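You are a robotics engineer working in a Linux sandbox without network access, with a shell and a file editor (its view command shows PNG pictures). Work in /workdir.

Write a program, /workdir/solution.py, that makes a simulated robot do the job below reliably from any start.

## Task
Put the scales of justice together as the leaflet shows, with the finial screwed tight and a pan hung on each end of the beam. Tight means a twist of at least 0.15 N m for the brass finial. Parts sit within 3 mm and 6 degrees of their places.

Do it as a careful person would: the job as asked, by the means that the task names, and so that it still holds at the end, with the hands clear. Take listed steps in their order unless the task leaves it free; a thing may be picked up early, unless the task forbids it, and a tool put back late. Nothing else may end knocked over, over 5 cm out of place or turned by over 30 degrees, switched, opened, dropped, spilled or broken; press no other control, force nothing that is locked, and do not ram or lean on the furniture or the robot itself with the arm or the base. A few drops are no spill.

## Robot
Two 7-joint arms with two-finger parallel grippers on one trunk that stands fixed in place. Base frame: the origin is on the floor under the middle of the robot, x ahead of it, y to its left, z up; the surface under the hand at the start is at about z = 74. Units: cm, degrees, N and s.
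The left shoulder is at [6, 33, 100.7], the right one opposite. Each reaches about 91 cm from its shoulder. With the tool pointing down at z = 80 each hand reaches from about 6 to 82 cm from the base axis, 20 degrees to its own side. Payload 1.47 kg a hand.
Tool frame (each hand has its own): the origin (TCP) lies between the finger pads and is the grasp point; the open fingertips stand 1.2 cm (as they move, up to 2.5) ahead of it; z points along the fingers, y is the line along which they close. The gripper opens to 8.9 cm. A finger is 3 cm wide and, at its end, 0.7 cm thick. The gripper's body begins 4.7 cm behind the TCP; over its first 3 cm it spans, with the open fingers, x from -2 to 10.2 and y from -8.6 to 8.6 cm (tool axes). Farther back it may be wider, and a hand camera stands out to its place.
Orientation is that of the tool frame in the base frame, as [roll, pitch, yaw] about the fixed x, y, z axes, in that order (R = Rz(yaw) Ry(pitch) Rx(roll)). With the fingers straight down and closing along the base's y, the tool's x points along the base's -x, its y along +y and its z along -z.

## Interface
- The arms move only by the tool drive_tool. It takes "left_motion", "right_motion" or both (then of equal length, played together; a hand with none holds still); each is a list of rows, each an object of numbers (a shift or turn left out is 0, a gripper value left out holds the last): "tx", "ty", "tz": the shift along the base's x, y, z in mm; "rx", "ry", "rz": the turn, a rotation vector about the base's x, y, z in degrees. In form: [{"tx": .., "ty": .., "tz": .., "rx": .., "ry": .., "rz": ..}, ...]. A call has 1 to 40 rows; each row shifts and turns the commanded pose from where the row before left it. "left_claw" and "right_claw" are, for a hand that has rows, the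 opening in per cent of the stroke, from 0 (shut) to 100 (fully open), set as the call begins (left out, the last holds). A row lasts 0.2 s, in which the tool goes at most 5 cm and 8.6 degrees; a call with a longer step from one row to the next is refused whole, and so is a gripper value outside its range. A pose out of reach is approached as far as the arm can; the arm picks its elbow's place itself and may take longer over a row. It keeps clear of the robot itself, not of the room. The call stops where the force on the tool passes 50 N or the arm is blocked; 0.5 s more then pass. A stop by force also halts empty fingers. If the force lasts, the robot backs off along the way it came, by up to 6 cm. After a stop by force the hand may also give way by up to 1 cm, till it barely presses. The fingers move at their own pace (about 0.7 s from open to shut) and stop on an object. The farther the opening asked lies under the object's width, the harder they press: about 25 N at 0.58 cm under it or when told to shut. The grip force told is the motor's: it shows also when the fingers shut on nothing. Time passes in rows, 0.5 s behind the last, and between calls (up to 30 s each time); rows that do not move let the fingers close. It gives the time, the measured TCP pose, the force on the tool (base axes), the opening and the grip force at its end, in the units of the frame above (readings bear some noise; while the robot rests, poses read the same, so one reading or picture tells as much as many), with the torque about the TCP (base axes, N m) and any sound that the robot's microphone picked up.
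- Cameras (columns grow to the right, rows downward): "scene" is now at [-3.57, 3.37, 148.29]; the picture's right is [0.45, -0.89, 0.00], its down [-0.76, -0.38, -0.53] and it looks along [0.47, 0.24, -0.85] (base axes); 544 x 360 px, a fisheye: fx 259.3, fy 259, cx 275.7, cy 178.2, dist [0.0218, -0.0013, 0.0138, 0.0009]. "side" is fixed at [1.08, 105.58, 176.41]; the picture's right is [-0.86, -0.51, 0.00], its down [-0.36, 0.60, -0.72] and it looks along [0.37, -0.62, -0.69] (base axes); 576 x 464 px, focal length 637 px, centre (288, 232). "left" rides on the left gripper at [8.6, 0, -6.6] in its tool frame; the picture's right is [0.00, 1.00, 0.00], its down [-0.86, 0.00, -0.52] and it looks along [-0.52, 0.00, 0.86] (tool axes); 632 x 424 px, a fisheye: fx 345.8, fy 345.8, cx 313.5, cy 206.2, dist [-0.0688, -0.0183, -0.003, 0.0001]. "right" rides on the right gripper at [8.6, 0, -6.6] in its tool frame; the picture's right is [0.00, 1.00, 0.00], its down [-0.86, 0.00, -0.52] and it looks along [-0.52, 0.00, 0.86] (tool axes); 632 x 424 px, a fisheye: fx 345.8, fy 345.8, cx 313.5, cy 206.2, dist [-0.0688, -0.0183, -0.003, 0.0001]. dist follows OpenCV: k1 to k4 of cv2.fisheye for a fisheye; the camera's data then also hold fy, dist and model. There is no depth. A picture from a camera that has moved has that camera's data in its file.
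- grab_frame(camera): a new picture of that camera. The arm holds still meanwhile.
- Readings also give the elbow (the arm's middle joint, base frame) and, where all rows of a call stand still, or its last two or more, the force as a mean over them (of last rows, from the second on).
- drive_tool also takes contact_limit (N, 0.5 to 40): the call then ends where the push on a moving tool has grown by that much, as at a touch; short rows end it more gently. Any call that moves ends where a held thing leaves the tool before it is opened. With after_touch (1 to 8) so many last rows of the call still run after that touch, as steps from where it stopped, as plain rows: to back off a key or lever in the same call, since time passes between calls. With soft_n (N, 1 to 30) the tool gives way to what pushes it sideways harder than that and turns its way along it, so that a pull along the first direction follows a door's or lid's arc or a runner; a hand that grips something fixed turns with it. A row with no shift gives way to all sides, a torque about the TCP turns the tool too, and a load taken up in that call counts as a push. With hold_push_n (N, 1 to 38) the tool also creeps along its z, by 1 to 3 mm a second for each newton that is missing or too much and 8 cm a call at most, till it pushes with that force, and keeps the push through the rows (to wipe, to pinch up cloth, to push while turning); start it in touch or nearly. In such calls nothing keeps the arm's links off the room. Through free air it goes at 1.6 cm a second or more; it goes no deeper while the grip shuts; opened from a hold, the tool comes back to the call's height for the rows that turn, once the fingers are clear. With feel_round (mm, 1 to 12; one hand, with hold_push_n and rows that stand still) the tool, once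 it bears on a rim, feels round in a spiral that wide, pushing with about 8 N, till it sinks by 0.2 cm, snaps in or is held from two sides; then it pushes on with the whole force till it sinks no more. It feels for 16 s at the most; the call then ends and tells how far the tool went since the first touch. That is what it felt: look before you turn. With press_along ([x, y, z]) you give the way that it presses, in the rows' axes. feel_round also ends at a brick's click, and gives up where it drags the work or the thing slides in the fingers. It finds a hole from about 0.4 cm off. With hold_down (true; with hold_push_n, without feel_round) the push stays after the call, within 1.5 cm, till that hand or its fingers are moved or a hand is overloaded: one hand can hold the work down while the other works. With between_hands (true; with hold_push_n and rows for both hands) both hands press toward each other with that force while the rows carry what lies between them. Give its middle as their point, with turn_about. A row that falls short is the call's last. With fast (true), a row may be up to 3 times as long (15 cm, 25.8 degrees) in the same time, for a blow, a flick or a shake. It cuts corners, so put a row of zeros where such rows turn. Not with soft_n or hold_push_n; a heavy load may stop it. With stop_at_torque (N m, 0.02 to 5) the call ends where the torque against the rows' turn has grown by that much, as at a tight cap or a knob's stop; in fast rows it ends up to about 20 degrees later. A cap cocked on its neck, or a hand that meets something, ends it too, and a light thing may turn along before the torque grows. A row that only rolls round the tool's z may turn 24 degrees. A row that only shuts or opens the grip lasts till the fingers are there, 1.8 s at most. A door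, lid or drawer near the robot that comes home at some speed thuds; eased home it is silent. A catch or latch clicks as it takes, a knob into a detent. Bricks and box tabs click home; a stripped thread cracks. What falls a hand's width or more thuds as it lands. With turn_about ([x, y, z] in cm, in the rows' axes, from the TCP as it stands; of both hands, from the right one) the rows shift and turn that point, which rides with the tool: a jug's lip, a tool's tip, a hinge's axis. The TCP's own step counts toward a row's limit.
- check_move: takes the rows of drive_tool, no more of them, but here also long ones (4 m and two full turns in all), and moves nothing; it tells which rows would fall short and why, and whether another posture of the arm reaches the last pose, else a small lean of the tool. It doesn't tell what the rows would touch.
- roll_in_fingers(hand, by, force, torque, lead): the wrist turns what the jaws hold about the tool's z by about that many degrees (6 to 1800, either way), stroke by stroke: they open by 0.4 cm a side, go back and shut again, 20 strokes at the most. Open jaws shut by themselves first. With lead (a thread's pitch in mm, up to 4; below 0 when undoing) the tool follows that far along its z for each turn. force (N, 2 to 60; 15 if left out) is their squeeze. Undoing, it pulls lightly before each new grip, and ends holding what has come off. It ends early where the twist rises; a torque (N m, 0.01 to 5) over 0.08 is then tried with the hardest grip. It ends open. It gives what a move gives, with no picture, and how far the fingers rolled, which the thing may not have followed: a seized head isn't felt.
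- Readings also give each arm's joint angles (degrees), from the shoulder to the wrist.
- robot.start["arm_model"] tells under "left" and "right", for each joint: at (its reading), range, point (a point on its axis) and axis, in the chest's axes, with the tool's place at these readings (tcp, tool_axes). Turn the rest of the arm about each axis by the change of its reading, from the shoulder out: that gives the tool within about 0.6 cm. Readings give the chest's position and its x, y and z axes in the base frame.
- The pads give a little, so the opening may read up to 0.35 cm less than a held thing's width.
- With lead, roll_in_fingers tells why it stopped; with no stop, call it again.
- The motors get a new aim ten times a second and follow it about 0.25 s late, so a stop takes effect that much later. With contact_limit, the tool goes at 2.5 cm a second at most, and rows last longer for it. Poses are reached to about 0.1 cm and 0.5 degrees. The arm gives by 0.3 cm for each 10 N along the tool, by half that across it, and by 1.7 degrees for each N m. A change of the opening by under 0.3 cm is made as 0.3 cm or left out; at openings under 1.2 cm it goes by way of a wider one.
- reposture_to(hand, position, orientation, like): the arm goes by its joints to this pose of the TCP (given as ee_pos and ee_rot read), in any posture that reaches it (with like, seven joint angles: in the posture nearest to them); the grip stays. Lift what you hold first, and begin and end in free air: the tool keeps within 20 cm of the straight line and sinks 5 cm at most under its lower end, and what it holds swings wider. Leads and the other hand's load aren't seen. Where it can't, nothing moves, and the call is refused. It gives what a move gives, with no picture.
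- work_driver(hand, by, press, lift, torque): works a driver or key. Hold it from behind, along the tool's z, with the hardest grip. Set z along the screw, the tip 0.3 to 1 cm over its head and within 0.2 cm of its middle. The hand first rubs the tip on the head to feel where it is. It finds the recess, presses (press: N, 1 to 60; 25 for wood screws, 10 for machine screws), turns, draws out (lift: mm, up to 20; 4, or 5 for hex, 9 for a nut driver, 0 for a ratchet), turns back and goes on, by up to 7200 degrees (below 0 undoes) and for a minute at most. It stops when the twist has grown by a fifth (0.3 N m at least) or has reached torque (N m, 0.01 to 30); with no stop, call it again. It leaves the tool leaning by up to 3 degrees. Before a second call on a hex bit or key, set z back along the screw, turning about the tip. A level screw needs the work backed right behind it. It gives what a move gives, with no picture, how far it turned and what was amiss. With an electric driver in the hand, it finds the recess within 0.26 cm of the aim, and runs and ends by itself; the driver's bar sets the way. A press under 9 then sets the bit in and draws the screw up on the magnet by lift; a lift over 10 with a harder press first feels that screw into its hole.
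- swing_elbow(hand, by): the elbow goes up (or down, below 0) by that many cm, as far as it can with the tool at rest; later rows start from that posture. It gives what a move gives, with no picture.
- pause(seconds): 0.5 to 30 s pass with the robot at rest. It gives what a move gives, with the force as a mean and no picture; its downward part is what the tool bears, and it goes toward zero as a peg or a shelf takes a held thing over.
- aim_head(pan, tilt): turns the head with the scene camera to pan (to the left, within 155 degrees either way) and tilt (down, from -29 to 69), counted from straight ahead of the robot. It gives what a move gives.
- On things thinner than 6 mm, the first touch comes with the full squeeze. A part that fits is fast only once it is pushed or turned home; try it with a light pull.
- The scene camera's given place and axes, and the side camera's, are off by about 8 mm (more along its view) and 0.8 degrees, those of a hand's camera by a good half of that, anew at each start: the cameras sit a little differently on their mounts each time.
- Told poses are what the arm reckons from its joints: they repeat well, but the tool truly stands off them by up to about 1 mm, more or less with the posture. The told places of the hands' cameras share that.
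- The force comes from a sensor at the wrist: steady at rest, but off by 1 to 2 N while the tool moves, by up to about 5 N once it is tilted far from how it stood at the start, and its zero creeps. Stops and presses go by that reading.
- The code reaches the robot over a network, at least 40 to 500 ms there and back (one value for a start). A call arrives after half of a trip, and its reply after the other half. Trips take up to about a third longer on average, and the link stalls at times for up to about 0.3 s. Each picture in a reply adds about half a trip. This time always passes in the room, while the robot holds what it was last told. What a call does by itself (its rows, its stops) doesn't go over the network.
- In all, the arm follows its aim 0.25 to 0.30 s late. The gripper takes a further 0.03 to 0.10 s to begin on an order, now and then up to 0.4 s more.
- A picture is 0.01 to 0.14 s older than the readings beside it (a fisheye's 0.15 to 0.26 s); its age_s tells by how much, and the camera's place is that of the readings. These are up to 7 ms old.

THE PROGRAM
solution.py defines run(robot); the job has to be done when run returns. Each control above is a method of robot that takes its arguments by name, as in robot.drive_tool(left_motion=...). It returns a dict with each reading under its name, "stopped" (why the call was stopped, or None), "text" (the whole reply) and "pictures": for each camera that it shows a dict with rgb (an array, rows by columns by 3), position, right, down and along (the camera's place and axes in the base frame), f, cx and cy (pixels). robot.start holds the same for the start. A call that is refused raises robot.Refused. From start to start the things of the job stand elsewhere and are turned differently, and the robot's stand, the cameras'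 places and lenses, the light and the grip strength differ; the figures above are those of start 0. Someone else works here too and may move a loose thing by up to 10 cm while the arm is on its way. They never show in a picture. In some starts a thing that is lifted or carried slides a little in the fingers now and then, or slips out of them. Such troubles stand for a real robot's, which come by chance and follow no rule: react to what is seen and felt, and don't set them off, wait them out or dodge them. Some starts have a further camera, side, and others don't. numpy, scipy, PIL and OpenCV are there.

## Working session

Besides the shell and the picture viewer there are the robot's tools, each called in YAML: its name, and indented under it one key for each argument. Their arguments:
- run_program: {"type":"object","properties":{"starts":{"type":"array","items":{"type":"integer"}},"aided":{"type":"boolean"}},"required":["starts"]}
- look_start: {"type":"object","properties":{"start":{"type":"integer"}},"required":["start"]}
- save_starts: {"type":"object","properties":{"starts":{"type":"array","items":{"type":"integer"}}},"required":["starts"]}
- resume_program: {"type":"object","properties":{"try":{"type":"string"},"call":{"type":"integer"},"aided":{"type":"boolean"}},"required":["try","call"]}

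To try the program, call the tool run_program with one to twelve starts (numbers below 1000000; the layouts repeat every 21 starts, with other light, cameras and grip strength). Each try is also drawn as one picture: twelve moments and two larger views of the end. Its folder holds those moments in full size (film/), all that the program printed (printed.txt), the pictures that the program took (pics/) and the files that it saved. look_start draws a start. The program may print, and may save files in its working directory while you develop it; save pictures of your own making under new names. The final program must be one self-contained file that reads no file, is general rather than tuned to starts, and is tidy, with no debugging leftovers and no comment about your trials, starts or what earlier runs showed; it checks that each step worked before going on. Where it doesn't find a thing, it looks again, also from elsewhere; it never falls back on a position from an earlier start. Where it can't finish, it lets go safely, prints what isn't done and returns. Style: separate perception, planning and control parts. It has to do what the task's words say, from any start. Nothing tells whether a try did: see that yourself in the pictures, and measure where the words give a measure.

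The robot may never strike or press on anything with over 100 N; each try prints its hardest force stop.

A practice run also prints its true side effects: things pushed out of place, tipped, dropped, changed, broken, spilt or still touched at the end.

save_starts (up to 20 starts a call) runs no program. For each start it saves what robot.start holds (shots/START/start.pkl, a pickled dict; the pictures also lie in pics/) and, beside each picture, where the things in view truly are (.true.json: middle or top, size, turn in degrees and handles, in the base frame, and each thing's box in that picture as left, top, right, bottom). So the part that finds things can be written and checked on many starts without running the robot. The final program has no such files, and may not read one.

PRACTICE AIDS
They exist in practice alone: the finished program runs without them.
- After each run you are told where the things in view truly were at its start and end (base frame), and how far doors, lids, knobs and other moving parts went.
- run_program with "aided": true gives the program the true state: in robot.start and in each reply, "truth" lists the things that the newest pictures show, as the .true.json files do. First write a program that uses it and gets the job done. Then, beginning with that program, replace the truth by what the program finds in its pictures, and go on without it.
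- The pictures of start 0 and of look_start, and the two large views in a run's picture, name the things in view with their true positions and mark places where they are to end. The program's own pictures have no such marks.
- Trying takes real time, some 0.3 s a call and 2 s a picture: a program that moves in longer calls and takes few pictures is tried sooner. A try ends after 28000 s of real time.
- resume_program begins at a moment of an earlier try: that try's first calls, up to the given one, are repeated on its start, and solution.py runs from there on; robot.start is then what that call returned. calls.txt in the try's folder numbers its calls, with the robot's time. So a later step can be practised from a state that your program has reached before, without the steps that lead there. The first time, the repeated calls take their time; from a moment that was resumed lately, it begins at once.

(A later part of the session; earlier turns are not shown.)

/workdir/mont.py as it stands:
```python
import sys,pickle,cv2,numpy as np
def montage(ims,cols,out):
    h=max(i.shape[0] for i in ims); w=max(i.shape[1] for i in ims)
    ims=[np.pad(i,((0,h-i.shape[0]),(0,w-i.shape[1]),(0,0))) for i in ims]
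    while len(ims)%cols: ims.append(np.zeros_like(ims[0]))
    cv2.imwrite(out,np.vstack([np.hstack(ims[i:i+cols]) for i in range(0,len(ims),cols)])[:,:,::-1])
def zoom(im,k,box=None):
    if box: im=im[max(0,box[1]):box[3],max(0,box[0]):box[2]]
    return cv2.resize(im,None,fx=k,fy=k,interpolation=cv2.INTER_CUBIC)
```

View /workdir/v/a.png

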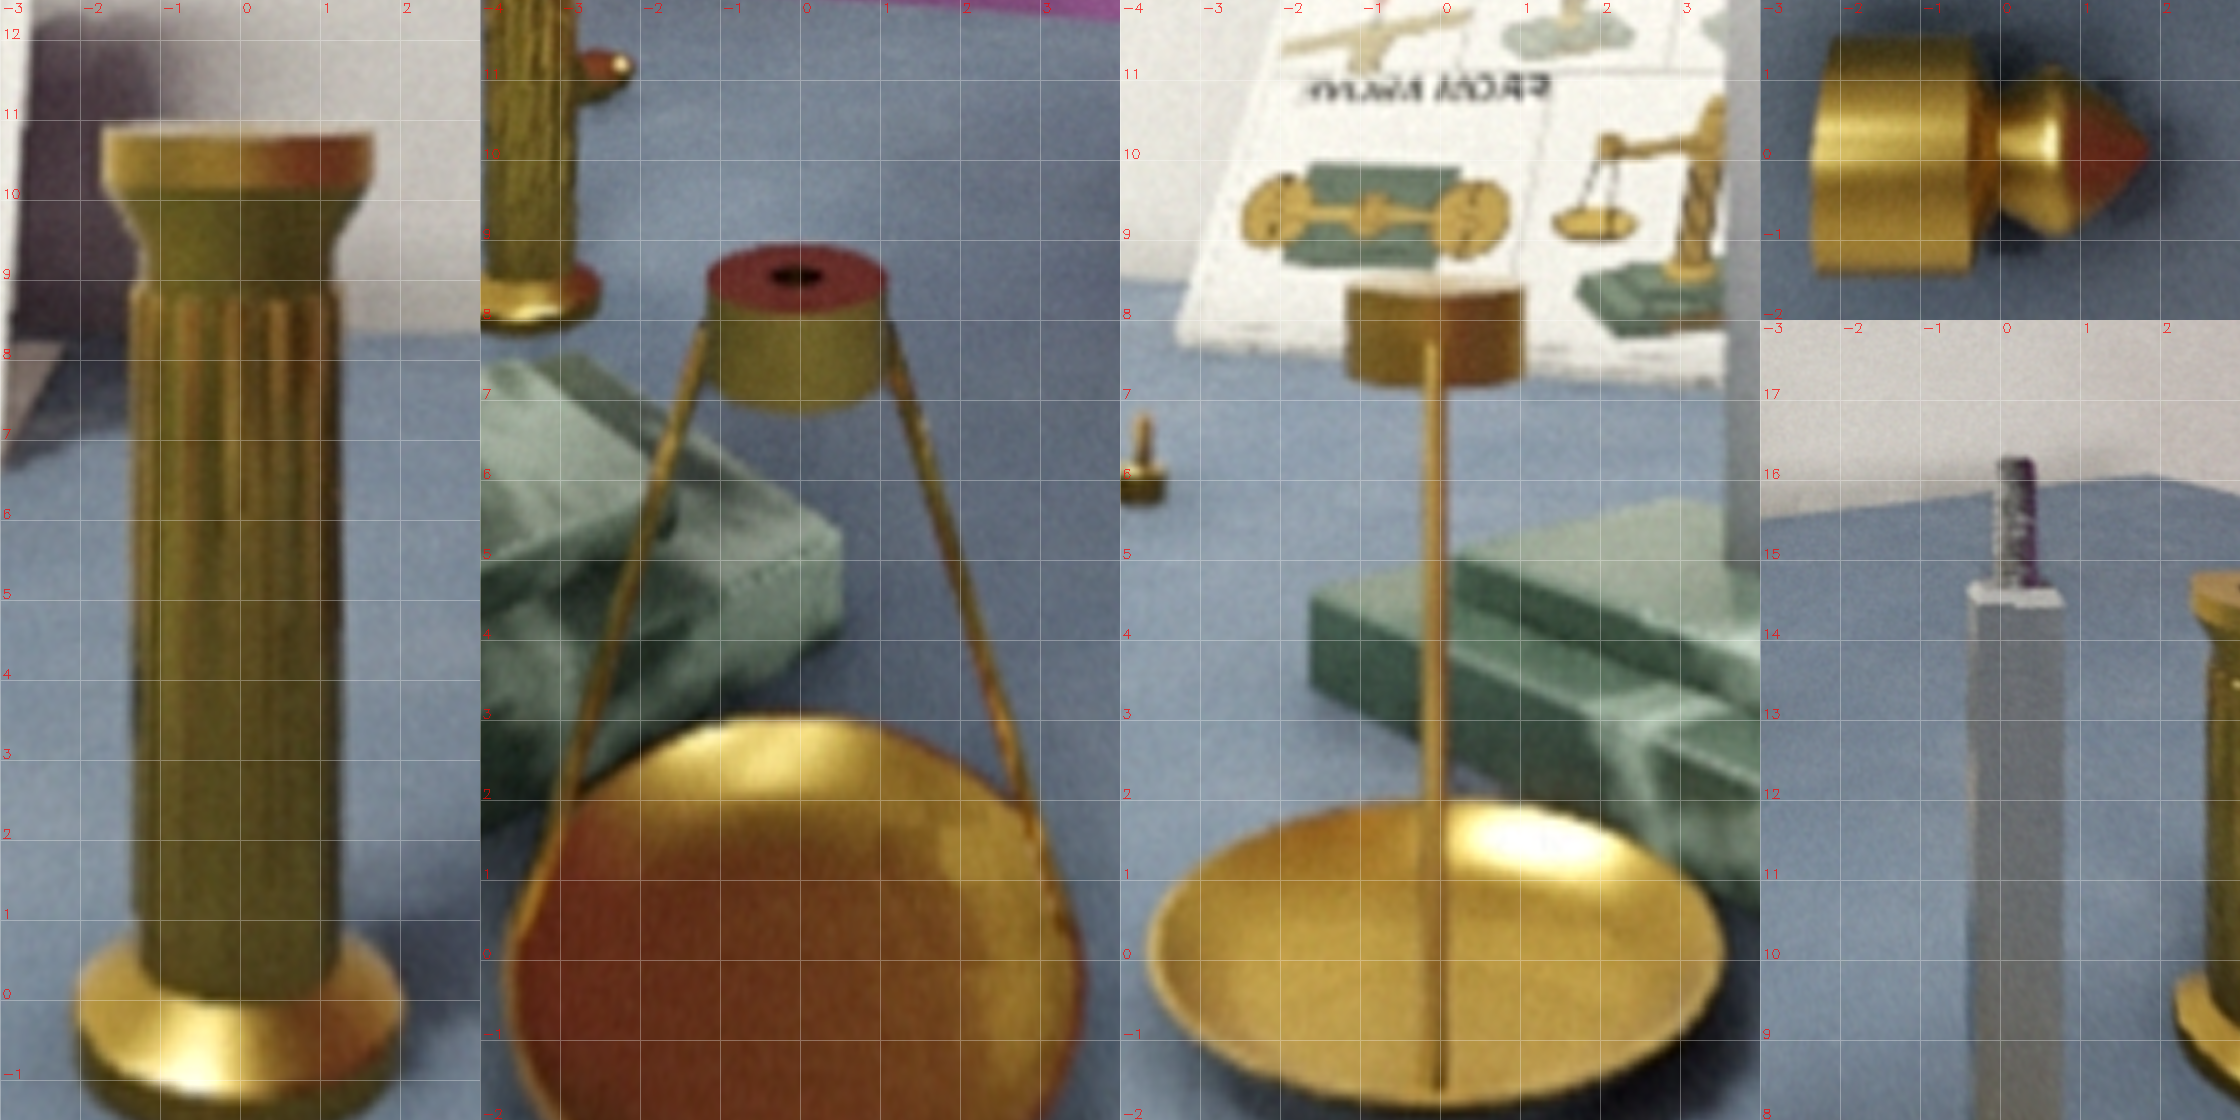

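View /workdir/v/b.png

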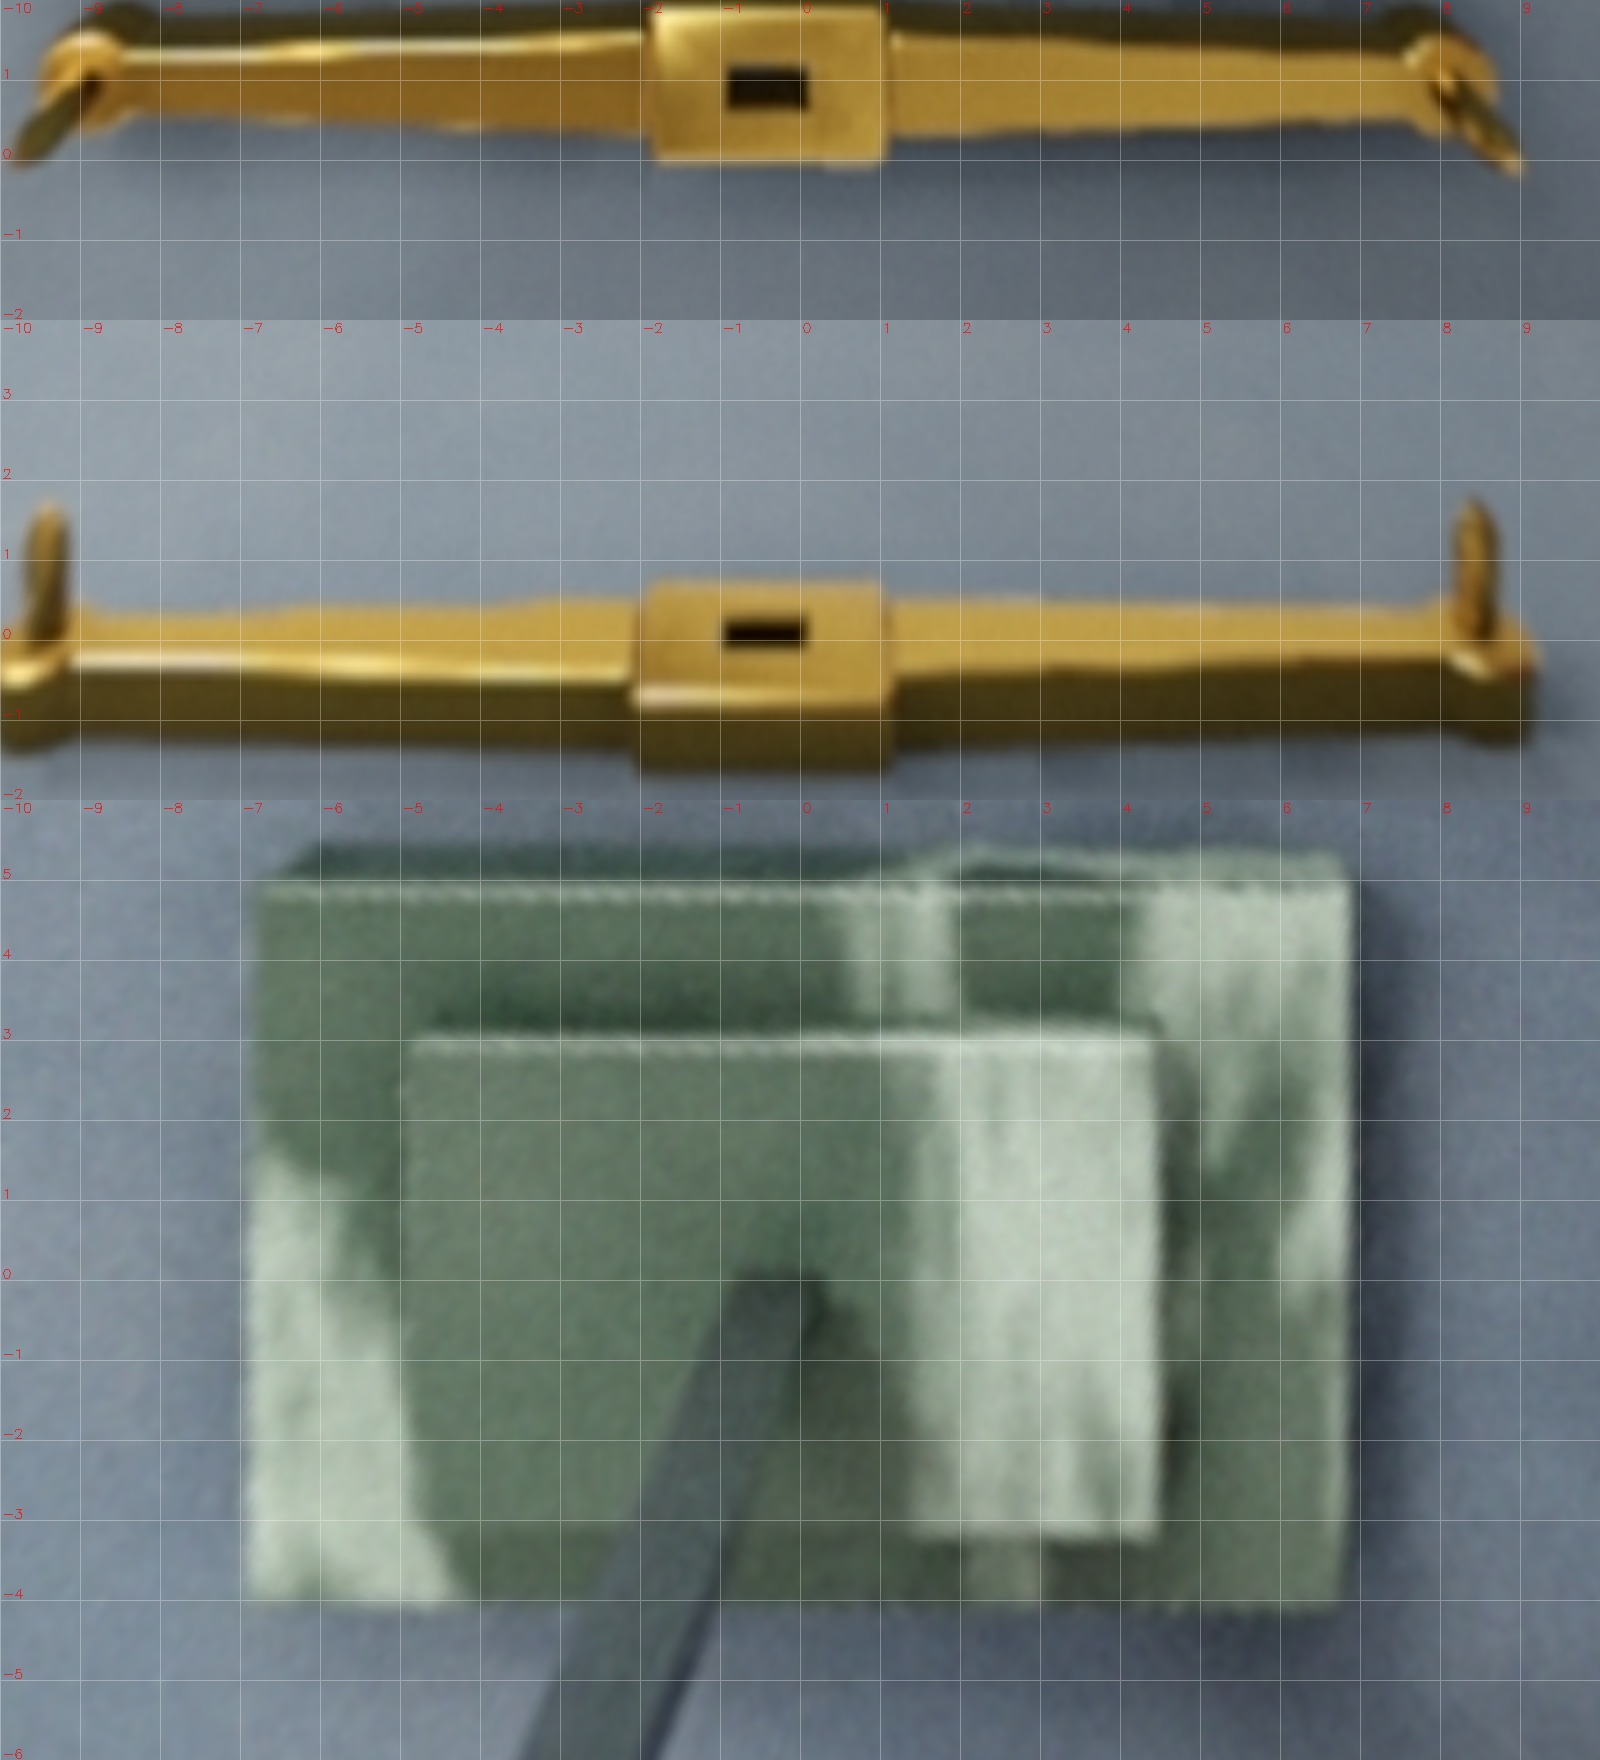

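```bash
mkdir -p /workdir/src && cd /workdir && cat > src/a_geometry.py <<'EOF'
import itertools

import cv2
import numpy as np
from scipy.spatial.transform import Rotation

X, Y, Z = np.eye(3)


def unit(v):
    v = np.asarray(v, float)
    return v / (np.linalg.norm(v, axis=-1, keepdims=True) + 1e-12)


def pose(R=np.eye(3), p=(0, 0, 0)):
    T = np.eye(4)
    T[:3, :3], T[:3, 3] = R, p
    return T


def shift(x=0.0, y=0.0, z=0.0):
    return pose(p=(x, y, z))


def turn(axis, degrees):
    return pose(Rotation.from_rotvec(unit(axis) * np.radians(degrees)).as_matrix())


def inv(T):
    return pose(T[:3, :3].T, -T[:3, :3].T @ T[:3, 3])


def apply(T, points):
    return np.asarray(points, float) @ T[:3, :3].T + T[:3, 3]


def twist(v):
    """The pose for a small shift (cm) and rotation vector (rad)."""
    return pose(Rotation.from_rotvec(v[3:]).as_matrix(), v[:3])


def untwist(T):
    return np.r_[T[:3, 3], Rotation.from_matrix(T[:3, :3]).as_rotvec()]
EOF
cat > fitdev.py <<'EOF'
exec(open('src/a_geometry.py').read())
import pickle
from mont import *
np.set_printoptions(precision=3,suppress=True,linewidth=170)
class Cam:
    def __init__(s,p):
        s.rgb=p['rgb']; s.img=cv2.GaussianBlur(s.rgb.astype(np.float32),(0,0),0.6)
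        s.f=np.array([p['f'],p.get('fy',p['f'])]); s.c=np.array([p['cx'],p['cy']]); s.k=np.array(p['dist'])
        u,_,vt=np.linalg.svd(np.column_stack([p['right'],p['down'],p['along']])); s.told=pose(u@vt,p['position']); s.name=p['cam']
    def proj(s,c):
        r=np.hypot(c[...,0],c[...,1])+1e-12; th=np.arctan2(r,c[...,2]); k=s.k; t2=th*th
        td=th*(1+t2*(k[0]+t2*(k[1]+t2*(k[2]+t2*k[3]))))
        return s.c+s.f*c[...,:2]*(td/r)[...,None]
class Prism:
    def __init__(s,poly,z0,z1,n,bottom=True):
        poly=np.array(poly,float); nx=np.roll(poly,-1,0); e=unit(nx-poly); nrm=np.c_[e[:,1],-e[:,0],0*e[:,0]]
        s.A=np.vstack([nrm,Z,-Z]); s.b=np.r_[(nrm[:,:2]*poly).sum(1),z1,-z0]
        P=[];T=[]
        for i,(a,b) in enumerate(zip(poly,nx)):
            for (p,q,m) in [([*a,z1],[*b,z1],n[i%2]),([*a,z0],[*b,z0],n[i%2]*bottom),([*a,z0],[*a,z1],n[2])]:
                if m==0: continue
                p,q=np.array(p),np.array(q); t=(np.arange(m)+1)/(m+1)
                P.append(p+t[:,None]*(q-p)); T.append(np.tile(unit(q-p),(m,1)))
        s.P=np.vstack(P); s.T=np.vstack(T)
    def contour(s,eye): return s.P,s.T
def box(l,w,z0,z1,n,**k): return Prism([(-l/2,-w/2),(l/2,-w/2),(l/2,w/2),(-l/2,w/2)],z0,z1,n,**k)
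class Cone:
    def __init__(s,a,b,ra,rb,n,rims=(0,0)):
        s.a,s.e=np.array(a,float),np.array(b,float); s.ra,s.rb,s.n=ra,rb,n
        s.L=np.linalg.norm(s.e-s.a); s.w=(s.e-s.a)/s.L; s.u=unit(np.cross(s.w,X if abs(s.w[0])<.9 else Y)); s.v=np.cross(s.w,s.u); s.k=(rb-ra)/s.L
        ring=lambda m:(lambda t:np.cos(t)[:,None]*s.u+np.sin(t)[:,None]*s.v)(np.arange(m)*2*np.pi/max(m,1))
        d=ring(16); N=d-s.k*s.w; N/=np.hypot(1,s.k)
        s.A=np.vstack([N,s.w,-s.w]); s.b=np.r_[(N*(s.a+d*ra*0.98)).sum(1),s.w@s.e,-s.w@s.a]
        s.P=np.vstack([s.a+ra*ring(rims[0]),s.e+rb*ring(rims[1])]); s.T=np.cross(s.w,np.vstack([ring(rims[0]),ring(rims[1])]))
    def contour(s,eye):
        d=eye-s.a; x,y,h=d@s.u,d@s.v,d@s.w; c=(s.ra+s.k*h)/np.hypot(x,y); P=[s.P];T=[s.T]
        t=((np.arange(s.n)+.7)/(s.n+.4))[:,None]
        for sg in (1,-1):
            a=np.arctan2(y,x)+sg*np.arccos(np.clip(c,-1,1)); r=np.cos(a)*s.u+np.sin(a)*s.v
            p,q=s.a+s.ra*r,s.e+s.rb*r
            P.append(p+t*(q-p)+(0 if abs(c)<1 else 1e3)); T.append(np.tile(unit(q-p),(s.n,1)))
        return np.vstack(P),np.vstack(T)
class Mark:
    A=None
    def __init__(s,P,T): s.P,s.T=P,T
    def contour(s,eye): return s.P,s.T
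def ringmark(r,z,m):
    t=np.arange(m)*2*np.pi/m; return Mark(np.c_[r*np.cos(t),r*np.sin(t),z+0*t],np.c_[-np.sin(t),np.cos(t),0*t])
def cz(z0,z1,r0,r1,n,rims=(0,0),x=0): return Cone((x,0,z0),(x,0,z1),r0,r1,n,rims)
D0=dict(
 column=dict(rb=2.0,z1=0.6,z2=1.2,rs=1.3,rs2=1.3,z3=8.9,rn=1.2,z4=9.4,z5=10.3,rt=1.7,h=11.0,rh=0.6),
 pan=dict(r0=2.4,r=3.4,zr=0.9,rb=1.1,zb=7.4,h=8.6,rh=0.3,y0=3.25,y1=1.0,rs=0.125),
 finial=dict(r=1.25,z1=1.8,z2=2.15,rn=0.5,z3=2.8,rb=0.9,z4=3.4,r4=0.55,h=3.8,rh=0.25),
 beam=dict(hl=3.0,hw=2.0,hh=1.1,w0=1.4,w1=0.8,ah=0.9,L=8.5,re=0.65,eh=1.0,rp=0.22,h=2.5,sl=1.06,sw=0.56),
 plinth=dict(l=13.6,w=9,h1=2.0,l2=9,w2=6,h2=2.8,rl=1.0,rw=0.5,h3=14.9,rs=0.23,h=16.4))
def model(name,d):
    g=type('d',(),d)
    if name=='column': return [cz(0,g.z1,g.rb,g.rb,1,(48,48)),cz(g.z1,g.z2,g.rb,g.rs,2),cz(g.z2,g.z3,g.rs,g.rs2,24),cz(g.z3,g.z4,g.rn,g.rn,1),cz(g.z4,g.z5,g.rn,g.rt,2),cz(g.z5,g.h,g.rt,g.rt,2,(48,48)),ringmark(g.rh,g.h,20)]
    if name=='pan': return [cz(0,g.zr,g.r0,g.r,0,(0,80)),cz(g.zb,g.h,g.rb,g.rb,4,(36,36)),ringmark(g.rh,g.h,12)]+[Cone((0,s*g.y0,g.zr),(0,s*g.y1,7.9),g.rs,g.rs,20) for s in(1,-1)]
    if name=='finial': return [cz(0,g.z1,g.r,g.r,8,(40,40)),cz(g.z1,g.z2,g.rn,g.rn,0),cz(g.z2,g.z3,g.rn,g.rb,3),cz(g.z3,g.z4,g.rb,g.r4,3),cz(g.z4,g.h,g.r4,0.05,2),ringmark(g.rh,0,10)]
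    if name=='beam':
        sl=box(g.sl,g.sw,0,g.hh,(5,3,0),bottom=False)
        m=[box(g.hl,g.hw,0,g.hh,(10,7,2)),Mark(sl.P,sl.T)]
        for s in(1,-1): m+=[Prism(s*np.array([(1.5,-g.w0/2),(8.3,-g.w1/2),(8.3,g.w1/2),(1.5,g.w0/2)]),0,g.ah,(20,0,0)),cz(0,g.eh,g.re,g.re,2,(20,20),s*g.L),cz(g.eh,g.h-.4,g.rp,g.rp,4,x=s*g.L),cz(g.h-.4,g.h,g.rp,0.1,1,(0,6),x=s*g.L)]
        return m
    if name=='plinth': return [box(g.l,g.w,0,g.h1,(36,24,4)),box(g.l2,g.w2,g.h1,g.h2,(24,16,1)),box(g.rl,g.rw,g.h2,g.h3,(4,2,36)),cz(g.h3,g.h,g.rs,g.rs,6,(0,10))]
def contour(m,eye):
    c=[s.contour(eye) for s in m]; return np.vstack([a for a,_ in c]),np.vstack([b for _,b in c])
def blocked(m,eye,P,reach=1.0):
    hit=np.zeros(len(P),bool); d=P-eye
    for s in m:
        if s.A is None: continue
        num=s.b-0.01-s.A@eye; den=d@s.A.T
        t=num/np.where(np.abs(den)<1e-9,1e-9,den)
        t0=np.where(den<0,t,0).max(1); t1=np.where(den>=0,t,reach).min(1)
        hit|=t0<np.minimum(t1,reach)
    return hit
def measure(cam,Tcp,m,R):
    eye=inv(Tcp)[:3,3]; P,T=contour(m,eye); Pc=apply(Tcp,P); uv=cam.proj(Pc); t=unit(cam.proj(apply(Tcp,P+0.01*T))-uv); n=np.c_[t[:,1],-t[:,0]]
    ok=~blocked(m,eye,P)&(np.abs(P).max(1)<100)&(Pc[:,2]>2)&(uv>8).all(1)&(uv<np.array(cam.rgb.shape[1::-1])-8).all(1)
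    s=np.arange(-R-1.5,R+1.6,0.5)
    g=(uv[:,None,None]+s[None,:,None,None]*n[:,None,None]+np.array([-1,0,1.])[None,None,:,None]*t[:,None,None]).astype(np.float32).reshape(len(P),-1,2)
    c=cv2.remap(cam.img,g[...,0],g[...,1],cv2.INTER_CUBIC).reshape(len(P),len(s),3,3).mean(2)
    d=c[:,2:]-c[:,:-2]; l=d.mean(2,keepdims=True); G=np.sqrt(l[...,0]**2+3*((d-l)**2).sum(2)); s=s[1:-1]
    sc=G[:,1:-1]*(G[:,1:-1]>=G[:,2:])*(G[:,1:-1]>G[:,:-2]); sc=np.sqrt(sc)*np.exp(-.5*(s[1:-1]/R)**2); j=sc.argmax(1)+1; i=np.arange(len(P))
    a,b,e=G[i,j-1],G[i,j],G[i,j+1]; off=s[j]+0.25*(a-e)/np.minimum(a-2*b+e,-1e-6)
    ok&=(sc.max(1)>0)&(b>5)
    dark=(c.max(2)<42).sum(1)>3
    ok&=~(dark&(uv[:,1]>260))
    return dict(ok=ok,q=(uv+off[:,None]*n)[ok],n=n[ok],w=np.minimum(1,b[ok]/20),uv=uv[ok])
def draw(cam,Tcp,m,o,k=4):
    eye=inv(Tcp)[:3,3]; P,_=contour(m,eye); uv=cam.proj(apply(Tcp,P))[o['ok']]
    lo=np.maximum(uv.min(0)-8,0).astype(int); hi=(uv.max(0)+8).astype(int); k=min(8,620/max(hi-lo))
    im=zoom(cam.rgb,k,(*lo,*hi))
    for a,b in zip(uv,o['q']):
        cv2.circle(im,tuple(((b-lo+.5)*k-.5).round().astype(int).tolist()),1,(0,255,0),-1);cv2.circle(im,tuple(((a-lo+.5)*k-.5).round().astype(int).tolist()),1,(255,0,0),-1)
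    return im
EOF
cat > fit1.py <<'EOF'
exec(open('fitdev.py').read())
import copy,sys
L=pickle.load(open('runs/004_start1/log.pkl','rb')); cams=[Cam(p) for p in L]
objs=[('plinth',(59,25.1,112),[0,1,2,3]),('plinth',(51.2,25.8,115),[4,5,6,7,8,9,10,11,13]),('column',(57.7,39,55),[0,2,8,9,10,11,12]),('pan',(42.3,24.2,-116),[1,3,5,6,13,14,15,16]),
 ('finial',(69,59.1,104),[17,18,19]),('beam',(57.7,-1.6,73),[0,1,2,8,20,21,22,23,24])]
fixed={'column':['h'],'pan':['h','r0'],'finial':['r','z1x','z4'],'beam':['h'],'plinth':['h','l']}
P={}; SG={}
for h in('left','right'):
    for i in range(6): P[h,i]=0; SG[h,i]=0.5 if i<3 else 0.01
    for i in range(3): P[h,'K',i]=0; SG[h,'K',i]=[0.01,3,3][i]*float(sys.argv[1])
P['tab']=74;SG['tab']=0.1
for v in range(25):
    for i in range(6): P['v',v,i]=0; SG['v',v,i]=0.04 if i<3 else 0.001
for k,(n,p,_) in enumerate(objs):
    for i in range(3): P['o',k,i]=p[i]; SG['o',k,i]=[0.3,0.3,2][i]
for n in D0:
    for a in D0[n]: P[n,a]=D0[n][a]; SG[n,a]=0.15 if a not in fixed[n] else 0.02
P0=dict(P); keys=list(P); idx={k:i for i,k in enumerate(keys)}
def Tcp(P,k,v):
    n=objs[k][0]; T=shift(P['o',k,0],P['o',k,1],P['tab'])@turn(Z,P['o',k,2])
    if n=='finial': T=T@shift(-1.9,0,1.25)@turn(Y,90)
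    c=cams[v]; return inv(c.told@twist(np.array([P[c.name,i]+P['v',v,i] for i in range(6)])))@T
def mod(P,n): return model(n,{a:P[n,a] for a in D0[n]})
def res(P,k,v,o,m):
    T=Tcp(P,k,v); X3,_=contour(m,inv(T)[:3,3]); c=cams[v]; uv=c.proj(apply(T,X3[o['ok']])); h=c.name
    uv=uv+(uv-c.c)*P[h,'K',0]+[P[h,'K',1],P[h,'K',2]]
    return ((uv-o['q'])*o['n']).sum(1)
for it,R in enumerate([14,12,8,6,4,3,3,2.5,2,2,2,2]):
    H=np.diag([1/SG[k]**2 for k in keys]); g=np.array([(P[k]-P0[k])/SG[k]**2 for k in keys]); O={}; allr=[]
    for k,(n,_,vs) in enumerate(objs):
        m=mod(P,n); ms={a:mod({**P,(n,a):P[n,a]+1e-4},n) for a in D0[n]}
        for v in vs:
            o=O[k,v]=measure(cams[v],Tcp(P,k,v),m,R); r=res(P,k,v,o,m); h=cams[v].name
            ks=[(h,i) for i in range(6)]+[(h,'K',i) for i in range(3)]+[('v',v,i) for i in range(6)]+['tab']+[('o',k,i) for i in range(3)]+([(n,a) for a in D0[n]] if it>3 else [])
            J=np.array([(res({**P,a:P[a]+1e-4},k,v,o,ms[a[1]] if a[0]==n else m)-r)/1e-4 for a in ks]).T; J[np.abs(J)>1e4]=0
            w=o['w']/(1+(r/(R/4))**2)/1.0; ii=[idx[a] for a in ks]
            H[np.ix_(ii,ii)]+=J.T@(J*w[:,None]); g[ii]+=J.T@(w*r); allr.append(r)
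    d=-np.linalg.solve(H,g)
    for k in keys: P[k]+=d[idx[k]]
    print(R,np.median(np.abs(np.concatenate(allr))))
sd=np.sqrt(np.diag(np.linalg.inv(H)))
for h in('left','right'): print(h,np.array([P[h,i] for i in range(3)]),np.degrees([P[h,i] for i in range(3,6)]),[round(P[h,'K',i],4) for i in range(3)],[round(sd[idx[h,'K',i]],4) for i in range(3)])
print('tab',P['tab'])
for k in range(len(objs)): print(objs[k][:2],np.array([P['o',k,i] for i in range(3)]))
for n in D0: print(n,{a:round(float(P[n,a]),3) for a in D0[n]})
for v in range(25): print(v,np.array([P['v',v,i]*(10 if i<3 else 57.3) for i in range(6)]))
sel=[(0,0),(1,4),(1,5),(2,9),(2,11),(3,13),(3,15),(4,17),(4,19),(5,20),(5,22),(5,23)]
montage([draw(cams[v],Tcp(P,k,v),mod(P,objs[k][0]),O[k,v]) for k,v in sel],4,'v/a.png')
EOF
time python3 fit1.py 0.001
```

```text
14 2.8406495823997
12 1.5505198330985908
8 1.0255515332760174
6 0.7874605165590856
4 0.6125546167224232
3 0.3990433096523581
3 0.356372260903221
2.5 0.3232278879250092
2 0.3078189527807374
2 0.31059098454116896
2 0.30532789610866556
2 0.30390582660271787
left [-0.01   0.156  0.585] [-0.116  0.246  0.139] [np.float64(0.0), np.float64(0.0), np.float64(-0.0)] [np.float64(0.0), np.float64(0.003), np.float64(0.003)]
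right [ 0.481  0.159 -0.002] [-0.127 -0.162 -0.465] [np.float64(-0.0), np.float64(-0.0), np.float64(0.0)] [np.float64(0.0), np.float64(0.003), np.float64(0.003)]
tab 74.05602953863969
('plinth', (59, 25.1, 112)) [ 59.002  25.098 111.582]
('plinth', (51.2, 25.8, 115)) [ 51.096  25.805 114.935]
('column', (57.7, 39, 55)) [57.672 39.026 55.001]
('pan', (42.3, 24.2, -116)) [  42.236   24.189 -115.788]
('finial', (69, 59.1, 104)) [ 69.045  58.998 104.436]
('beam', (57.7, -1.6, 73)) [57.631 -1.629 73.127]
column {'rb': 1.971, 'z1': 0.519, 'z2': 1.199, 'rs': 1.271, 'rs2': 1.28, 'z3': 8.9, 'rn': 1.146, 'z4': 9.513, 'z5': 10.424, 'rt': 1.646, 'h': 10.991, 'rh': 0.569}
pan {'r0': 2.4, 'r': 3.406, 'zr': 0.829, 'rb': 1.093, 'zb': 7.525, 'h': 8.608, 'rh': 0.29, 'y0': 3.231, 'y1': 1.092, 'rs': 0.118}
finial {'r': 1.225, 'z1': 1.697, 'z2': 2.099, 'rn': 0.621, 'z3': 2.73, 'rb': 0.894, 'z4': 3.399, 'r4': 0.514, 'h': 3.849, 'rh': 0.26}
beam {'hl': 2.931, 'hw': 1.999, 'hh': 0.926, 'w0': 1.306, 'w1': 0.794, 'ah': 0.778, 'L': 8.509, 're': 0.574, 'eh': 0.835, 'rp': 0.195, 'h': 2.493, 'sl': 0.965, 'sw': 0.51}
plinth {'l': 13.567, 'w': 8.919, 'h1': 1.899, 'l2': 8.938, 'w2': 5.932, 'h2': 2.906, 'rl': 1.008, 'rw': 0.489, 'h3': 14.756, 'rs': 0.221, 'h': 16.392}
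0 [ 0.25   0.377 -0.274 -0.039  0.011  0.015]
1 [ 0.079 -0.264 -0.242 -0.026  0.1   -0.029]
2 [-0.095 -0.671 -0.756  0.078 -0.001 -0.033]
3 [-0.312  0.157  0.138 -0.009 -0.098 -0.013]
4 [-0.178 -0.042  0.173 -0.007 -0.029 -0.02 ]
5 [ 0.182  0.177  0.054 -0.063  0.039  0.013]
6 [-0.019  0.189  0.22  -0.059  0.04   0.005]
7 [ 0.391 -0.017 -0.019 -0.003  0.018  0.016]
8 [ 0.283 -0.121  0.491  0.025  0.035  0.076]
9 [ 0.118 -0.095 -0.069 -0.006 -0.038  0.014]
10 [-0.263 -0.343  0.625  0.081 -0.012  0.017]
11 [-0.161  0.852 -0.38  -0.034 -0.014 -0.06 ]
12 [ 0.124 -0.092  0.229  0.001  0.012  0.01 ]
13 [-0.247 -0.31   0.027  0.04  -0.057  0.01 ]
14 [0.119 0.186 0.433 0.005 0.022 0.006]
15 [ 0.384 -0.087 -0.271  0.016  0.022 -0.004]
16 [-0.453  0.433 -0.23  -0.017 -0.035 -0.022]
17 [-0.07  -0.053 -0.151  0.003 -0.003 -0.004]
18 [-0.124 -0.096 -0.054  0.005 -0.007  0.004]
19 [-0.01  -0.17   0.094  0.006 -0.001  0.   ]
20 [-0.492  0.671  0.054 -0.051 -0.039  0.007]
21 [-0.131  0.331 -0.021 -0.025 -0.011  0.001]
22 [ 0.231  0.463 -0.072 -0.042  0.019 -0.012]
23 [ 0.033 -1.327 -0.084  0.104  0.003 -0.002]
24 [ 0.391 -0.127  0.123  0.013  0.027  0.003]
real	0m9.164s
user	0m8.762s
sys	0m0.358s
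```

View /workdir/v/a.png

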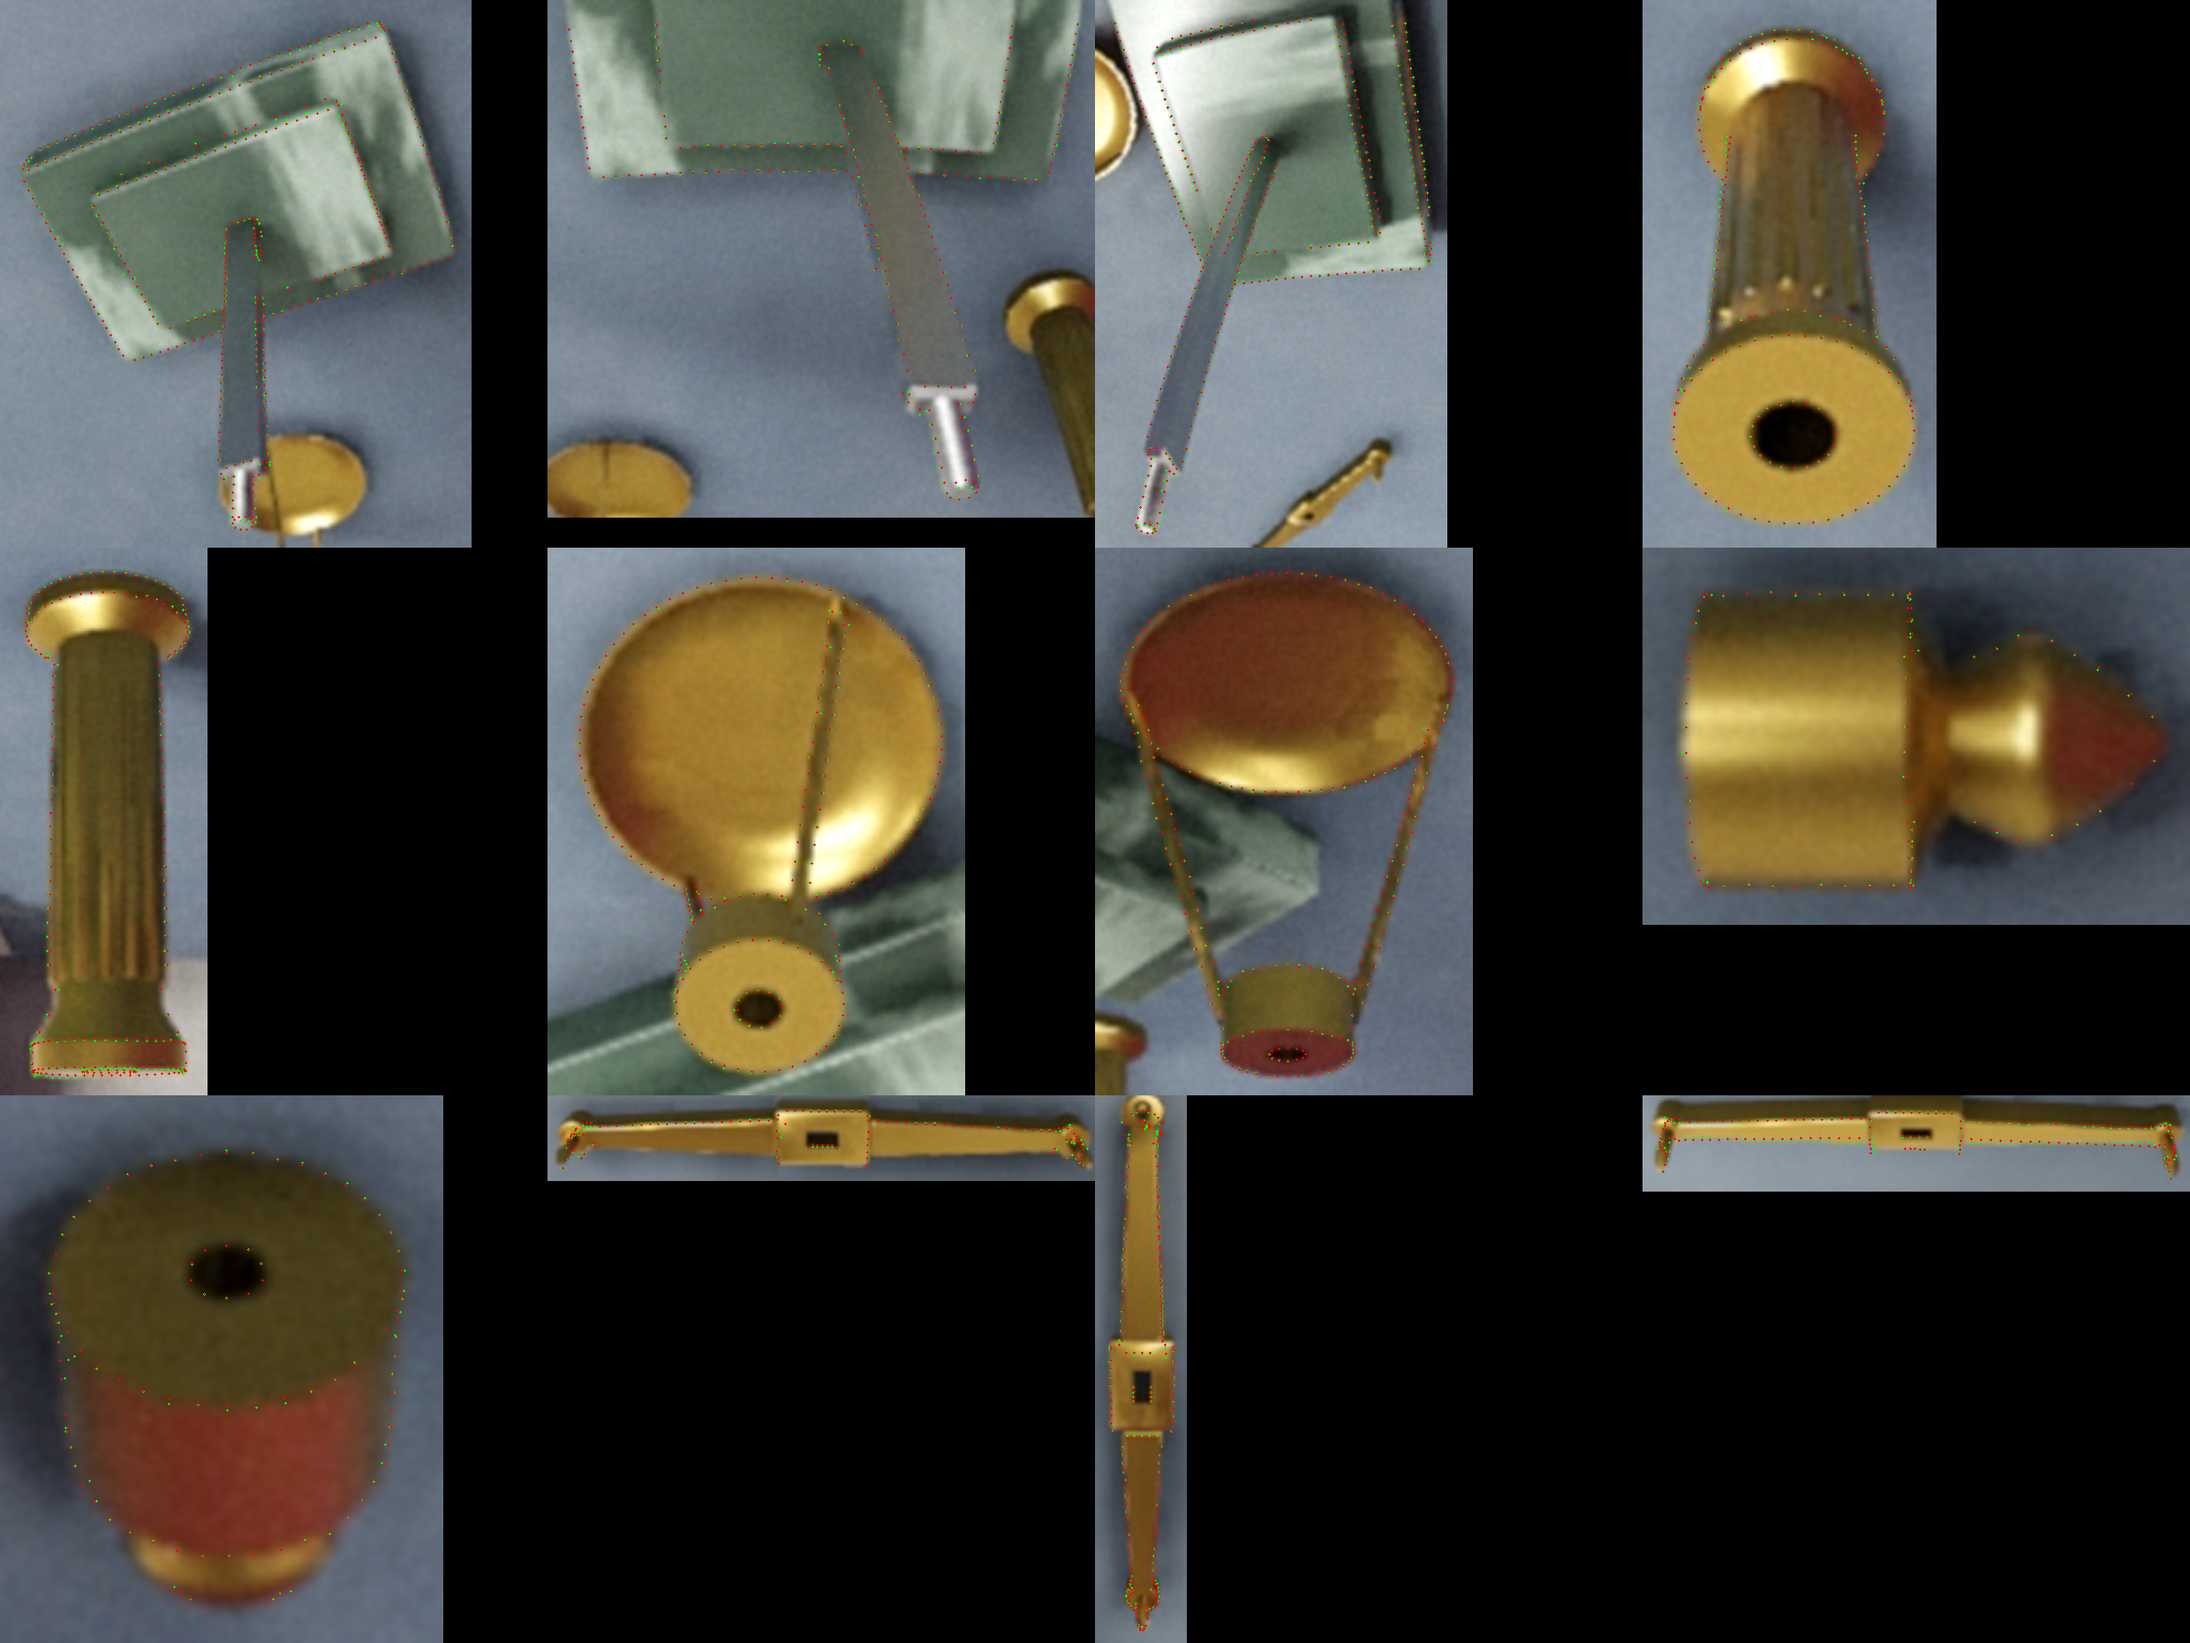

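```bash
cd /workdir && python3 - <<'EOF'
s=open('fitdev.py').read()
s=s.replace("""    sc=G[:,1:-1]*(G[:,1:-1]>=G[:,2:])*(G[:,1:-1]>G[:,:-2]); sc=np.sqrt(sc)*np.exp(-.5*(s[1:-1]/R)**2);""","""    mid=np.zeros(len(P)); R2=R
    if R>2.5:
        dd=np.stack(np.meshgrid(*[np.arange(-R,R+.1,.5)]*2),-1).reshape(-1,2); dd=dd[np.hypot(*dd.T)<=R]
        jj=np.clip(np.round((n[ok]@dd.T-s[0])*2).astype(int),0,len(s)-1); S=np.take_along_axis(np.sqrt(G[ok]),jj,1).sum(0)
        mid=n@dd[S.argmax()]; R2=2.0
    sc=G[:,1:-1]*(G[:,1:-1]>=G[:,2:])*(G[:,1:-1]>G[:,:-2]); sc=np.sqrt(sc)*np.exp(-.5*((s[1:-1]-mid[:,None])/R2)**2);""")
open('fitdev.py','w').write(s)
s=open('fit1.py').read()
s=s.replace("[14,12,8,6,4,3,3,2.5,2,2,2,2]","[22,16,12,8,6,4,3,3,2.5,2,2,2,2]").replace("P['tab']=74;SG['tab']=0.1","P['tab']=74;SG['tab']=0.001")
s=s.replace("for v in range(25): print(v","for v in range(20,25): print(v")
open('fit1.py','w').write(s)
EOF
python3 fit1.py 1 | tail -20 | cut -c1-250; python3 fit1.py 0.001 | tail -20 | cut -c1-250
```

```text
2 0.29726862812485233
left [-0.017  0.135  0.503] [-0.062  0.45   0.142] [np.float64(0.0042), np.float64(1.0408), np.float64(-0.0684)] [np.float64(0.001), np.float64(0.4905), np.float64(0.3981)]
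right [0.369 0.708 0.431] [ 0.273  0.252 -0.264] [np.float64(0.0096), np.float64(-0.0253), np.float64(-0.1878)] [np.float64(0.0081), np.float64(1.6766), np.float64(1.7681)]
tab 74.00000145838605
('plinth', (59, 25.1, 112)) [ 58.993  25.102 111.583]
('plinth', (51.2, 25.8, 115)) [ 51.088  25.807 114.997]
('column', (57.7, 39, 55)) [57.663 39.025 55.001]
('pan', (42.3, 24.2, -116)) [  42.241   24.19  -115.809]
('finial', (69, 59.1, 104)) [ 69.047  58.994 104.418]
('beam', (57.7, -1.6, 73)) [57.631 -1.531 73.045]
column {'rb': 1.971, 'z1': 0.51, 'z2': 1.214, 'rs': 1.274, 'rs2': 1.282, 'z3': 8.9, 'rn': 1.15, 'z4': 9.522, 'z5': 10.43, 'rt': 1.647, 'h': 10.999, 'rh': 0.568}
pan {'r0': 2.4, 'r': 3.405, 'zr': 0.84, 'rb': 1.092, 'zb': 7.543, 'h': 8.621, 'rh': 0.288, 'y0': 3.225, 'y1': 1.097, 'rs': 0.117}
finial {'r': 1.229, 'z1': 1.703, 'z2': 2.1, 'rn': 0.606, 'z3': 2.741, 'rb': 0.901, 'z4': 3.4, 'r4': 0.512, 'h': 3.871, 'rh': 0.258}
beam {'hl': 2.926, 'hw': 1.939, 'hh': 0.851, 'w0': 1.282, 'w1': 0.749, 'ah': 0.853, 'L': 8.419, 're': 0.587, 'eh': 0.844, 'rp': 0.197, 'h': 2.478, 'sl': 1.021, 'sw': 0.522}
plinth {'l': 13.561, 'w': 8.908, 'h1': 1.898, 'l2': 8.915, 'w2': 5.93, 'h2': 2.904, 'rl': 1.007, 'rw': 0.491, 'h3': 14.764, 'rs': 0.233, 'h': 16.377}
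20 [-0.044 -0.068 -0.066  0.007 -0.006  0.019]
21 [-0.016  0.053 -0.124 -0.005 -0.002  0.001]
22 [ 0.135 -0.165  0.027  0.011  0.009  0.005]
23 [ 0.083 -0.042  0.261  0.006  0.009 -0.016]
24 [-0.135  0.268 -0.07  -0.017 -0.007 -0.011]
2 0.28792598854430856
left [-0.006  0.127  0.646] [-0.098  0.239  0.129] [np.float64(0.0), np.float64(0.0), np.float64(-0.0)] [np.float64(0.0), np.float64(0.003), np.float64(0.003)]
right [0.328 0.653 0.675] [ 0.069  0.365 -0.329] [np.float64(0.0), np.float64(-0.0), np.float64(-0.0)] [np.float64(0.0), np.float64(0.003), np.float64(0.003)]
tab 74.00002816570012
('plinth', (59, 25.1, 112)) [ 59.009  25.114 111.612]
('plinth', (51.2, 25.8, 115)) [ 51.112  25.817 114.95 ]
('column', (57.7, 39, 55)) [57.676 39.026 55.001]
('pan', (42.3, 24.2, -116)) [  42.257   24.197 -115.784]
('finial', (69, 59.1, 104)) [ 69.044  59.003 104.432]
('beam', (57.7, -1.6, 73)) [57.646 -1.555 73.149]
column {'rb': 1.969, 'z1': 0.532, 'z2': 1.198, 'rs': 1.269, 'rs2': 1.279, 'z3': 8.9, 'rn': 1.139, 'z4': 9.507, 'z5': 10.427, 'rt': 1.644, 'h': 10.994, 'rh': 0.568}
pan {'r0': 2.4, 'r': 3.404, 'zr': 0.841, 'rb': 1.092, 'zb': 7.53, 'h': 8.611, 'rh': 0.29, 'y0': 3.228, 'y1': 1.092, 'rs': 0.118}
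finial {'r': 1.224, 'z1': 1.695, 'z2': 2.098, 'rn': 0.622, 'z3': 2.737, 'rb': 0.893, 'z4': 3.399, 'r4': 0.504, 'h': 3.847, 'rh': 0.259}
beam {'hl': 2.91, 'hw': 1.935, 'hh': 0.865, 'w0': 1.274, 'w1': 0.75, 'ah': 0.857, 'L': 8.472, 're': 0.608, 'eh': 0.846, 'rp': 0.218, 'h': 2.479, 'sl': 1.008, 'sw': 0.515}
plinth {'l': 13.559, 'w': 8.91, 'h1': 1.908, 'l2': 8.934, 'w2': 5.929, 'h2': 2.914, 'rl': 1.007, 'rw': 0.488, 'h3': 14.756, 'rs': 0.225, 'h': 16.384}
20 [-0.185  0.028 -0.023  0.002 -0.017  0.015]
21 [ 0.104 -0.125  0.203  0.011  0.005  0.002]
22 [ 0.042 -0.215  0.045  0.011 -0.     0.014]
23 [ 0.001 -0.017 -0.216  0.005  0.002 -0.009]
24 [ 0.058  0.371  0.034 -0.028  0.014 -0.025]
```

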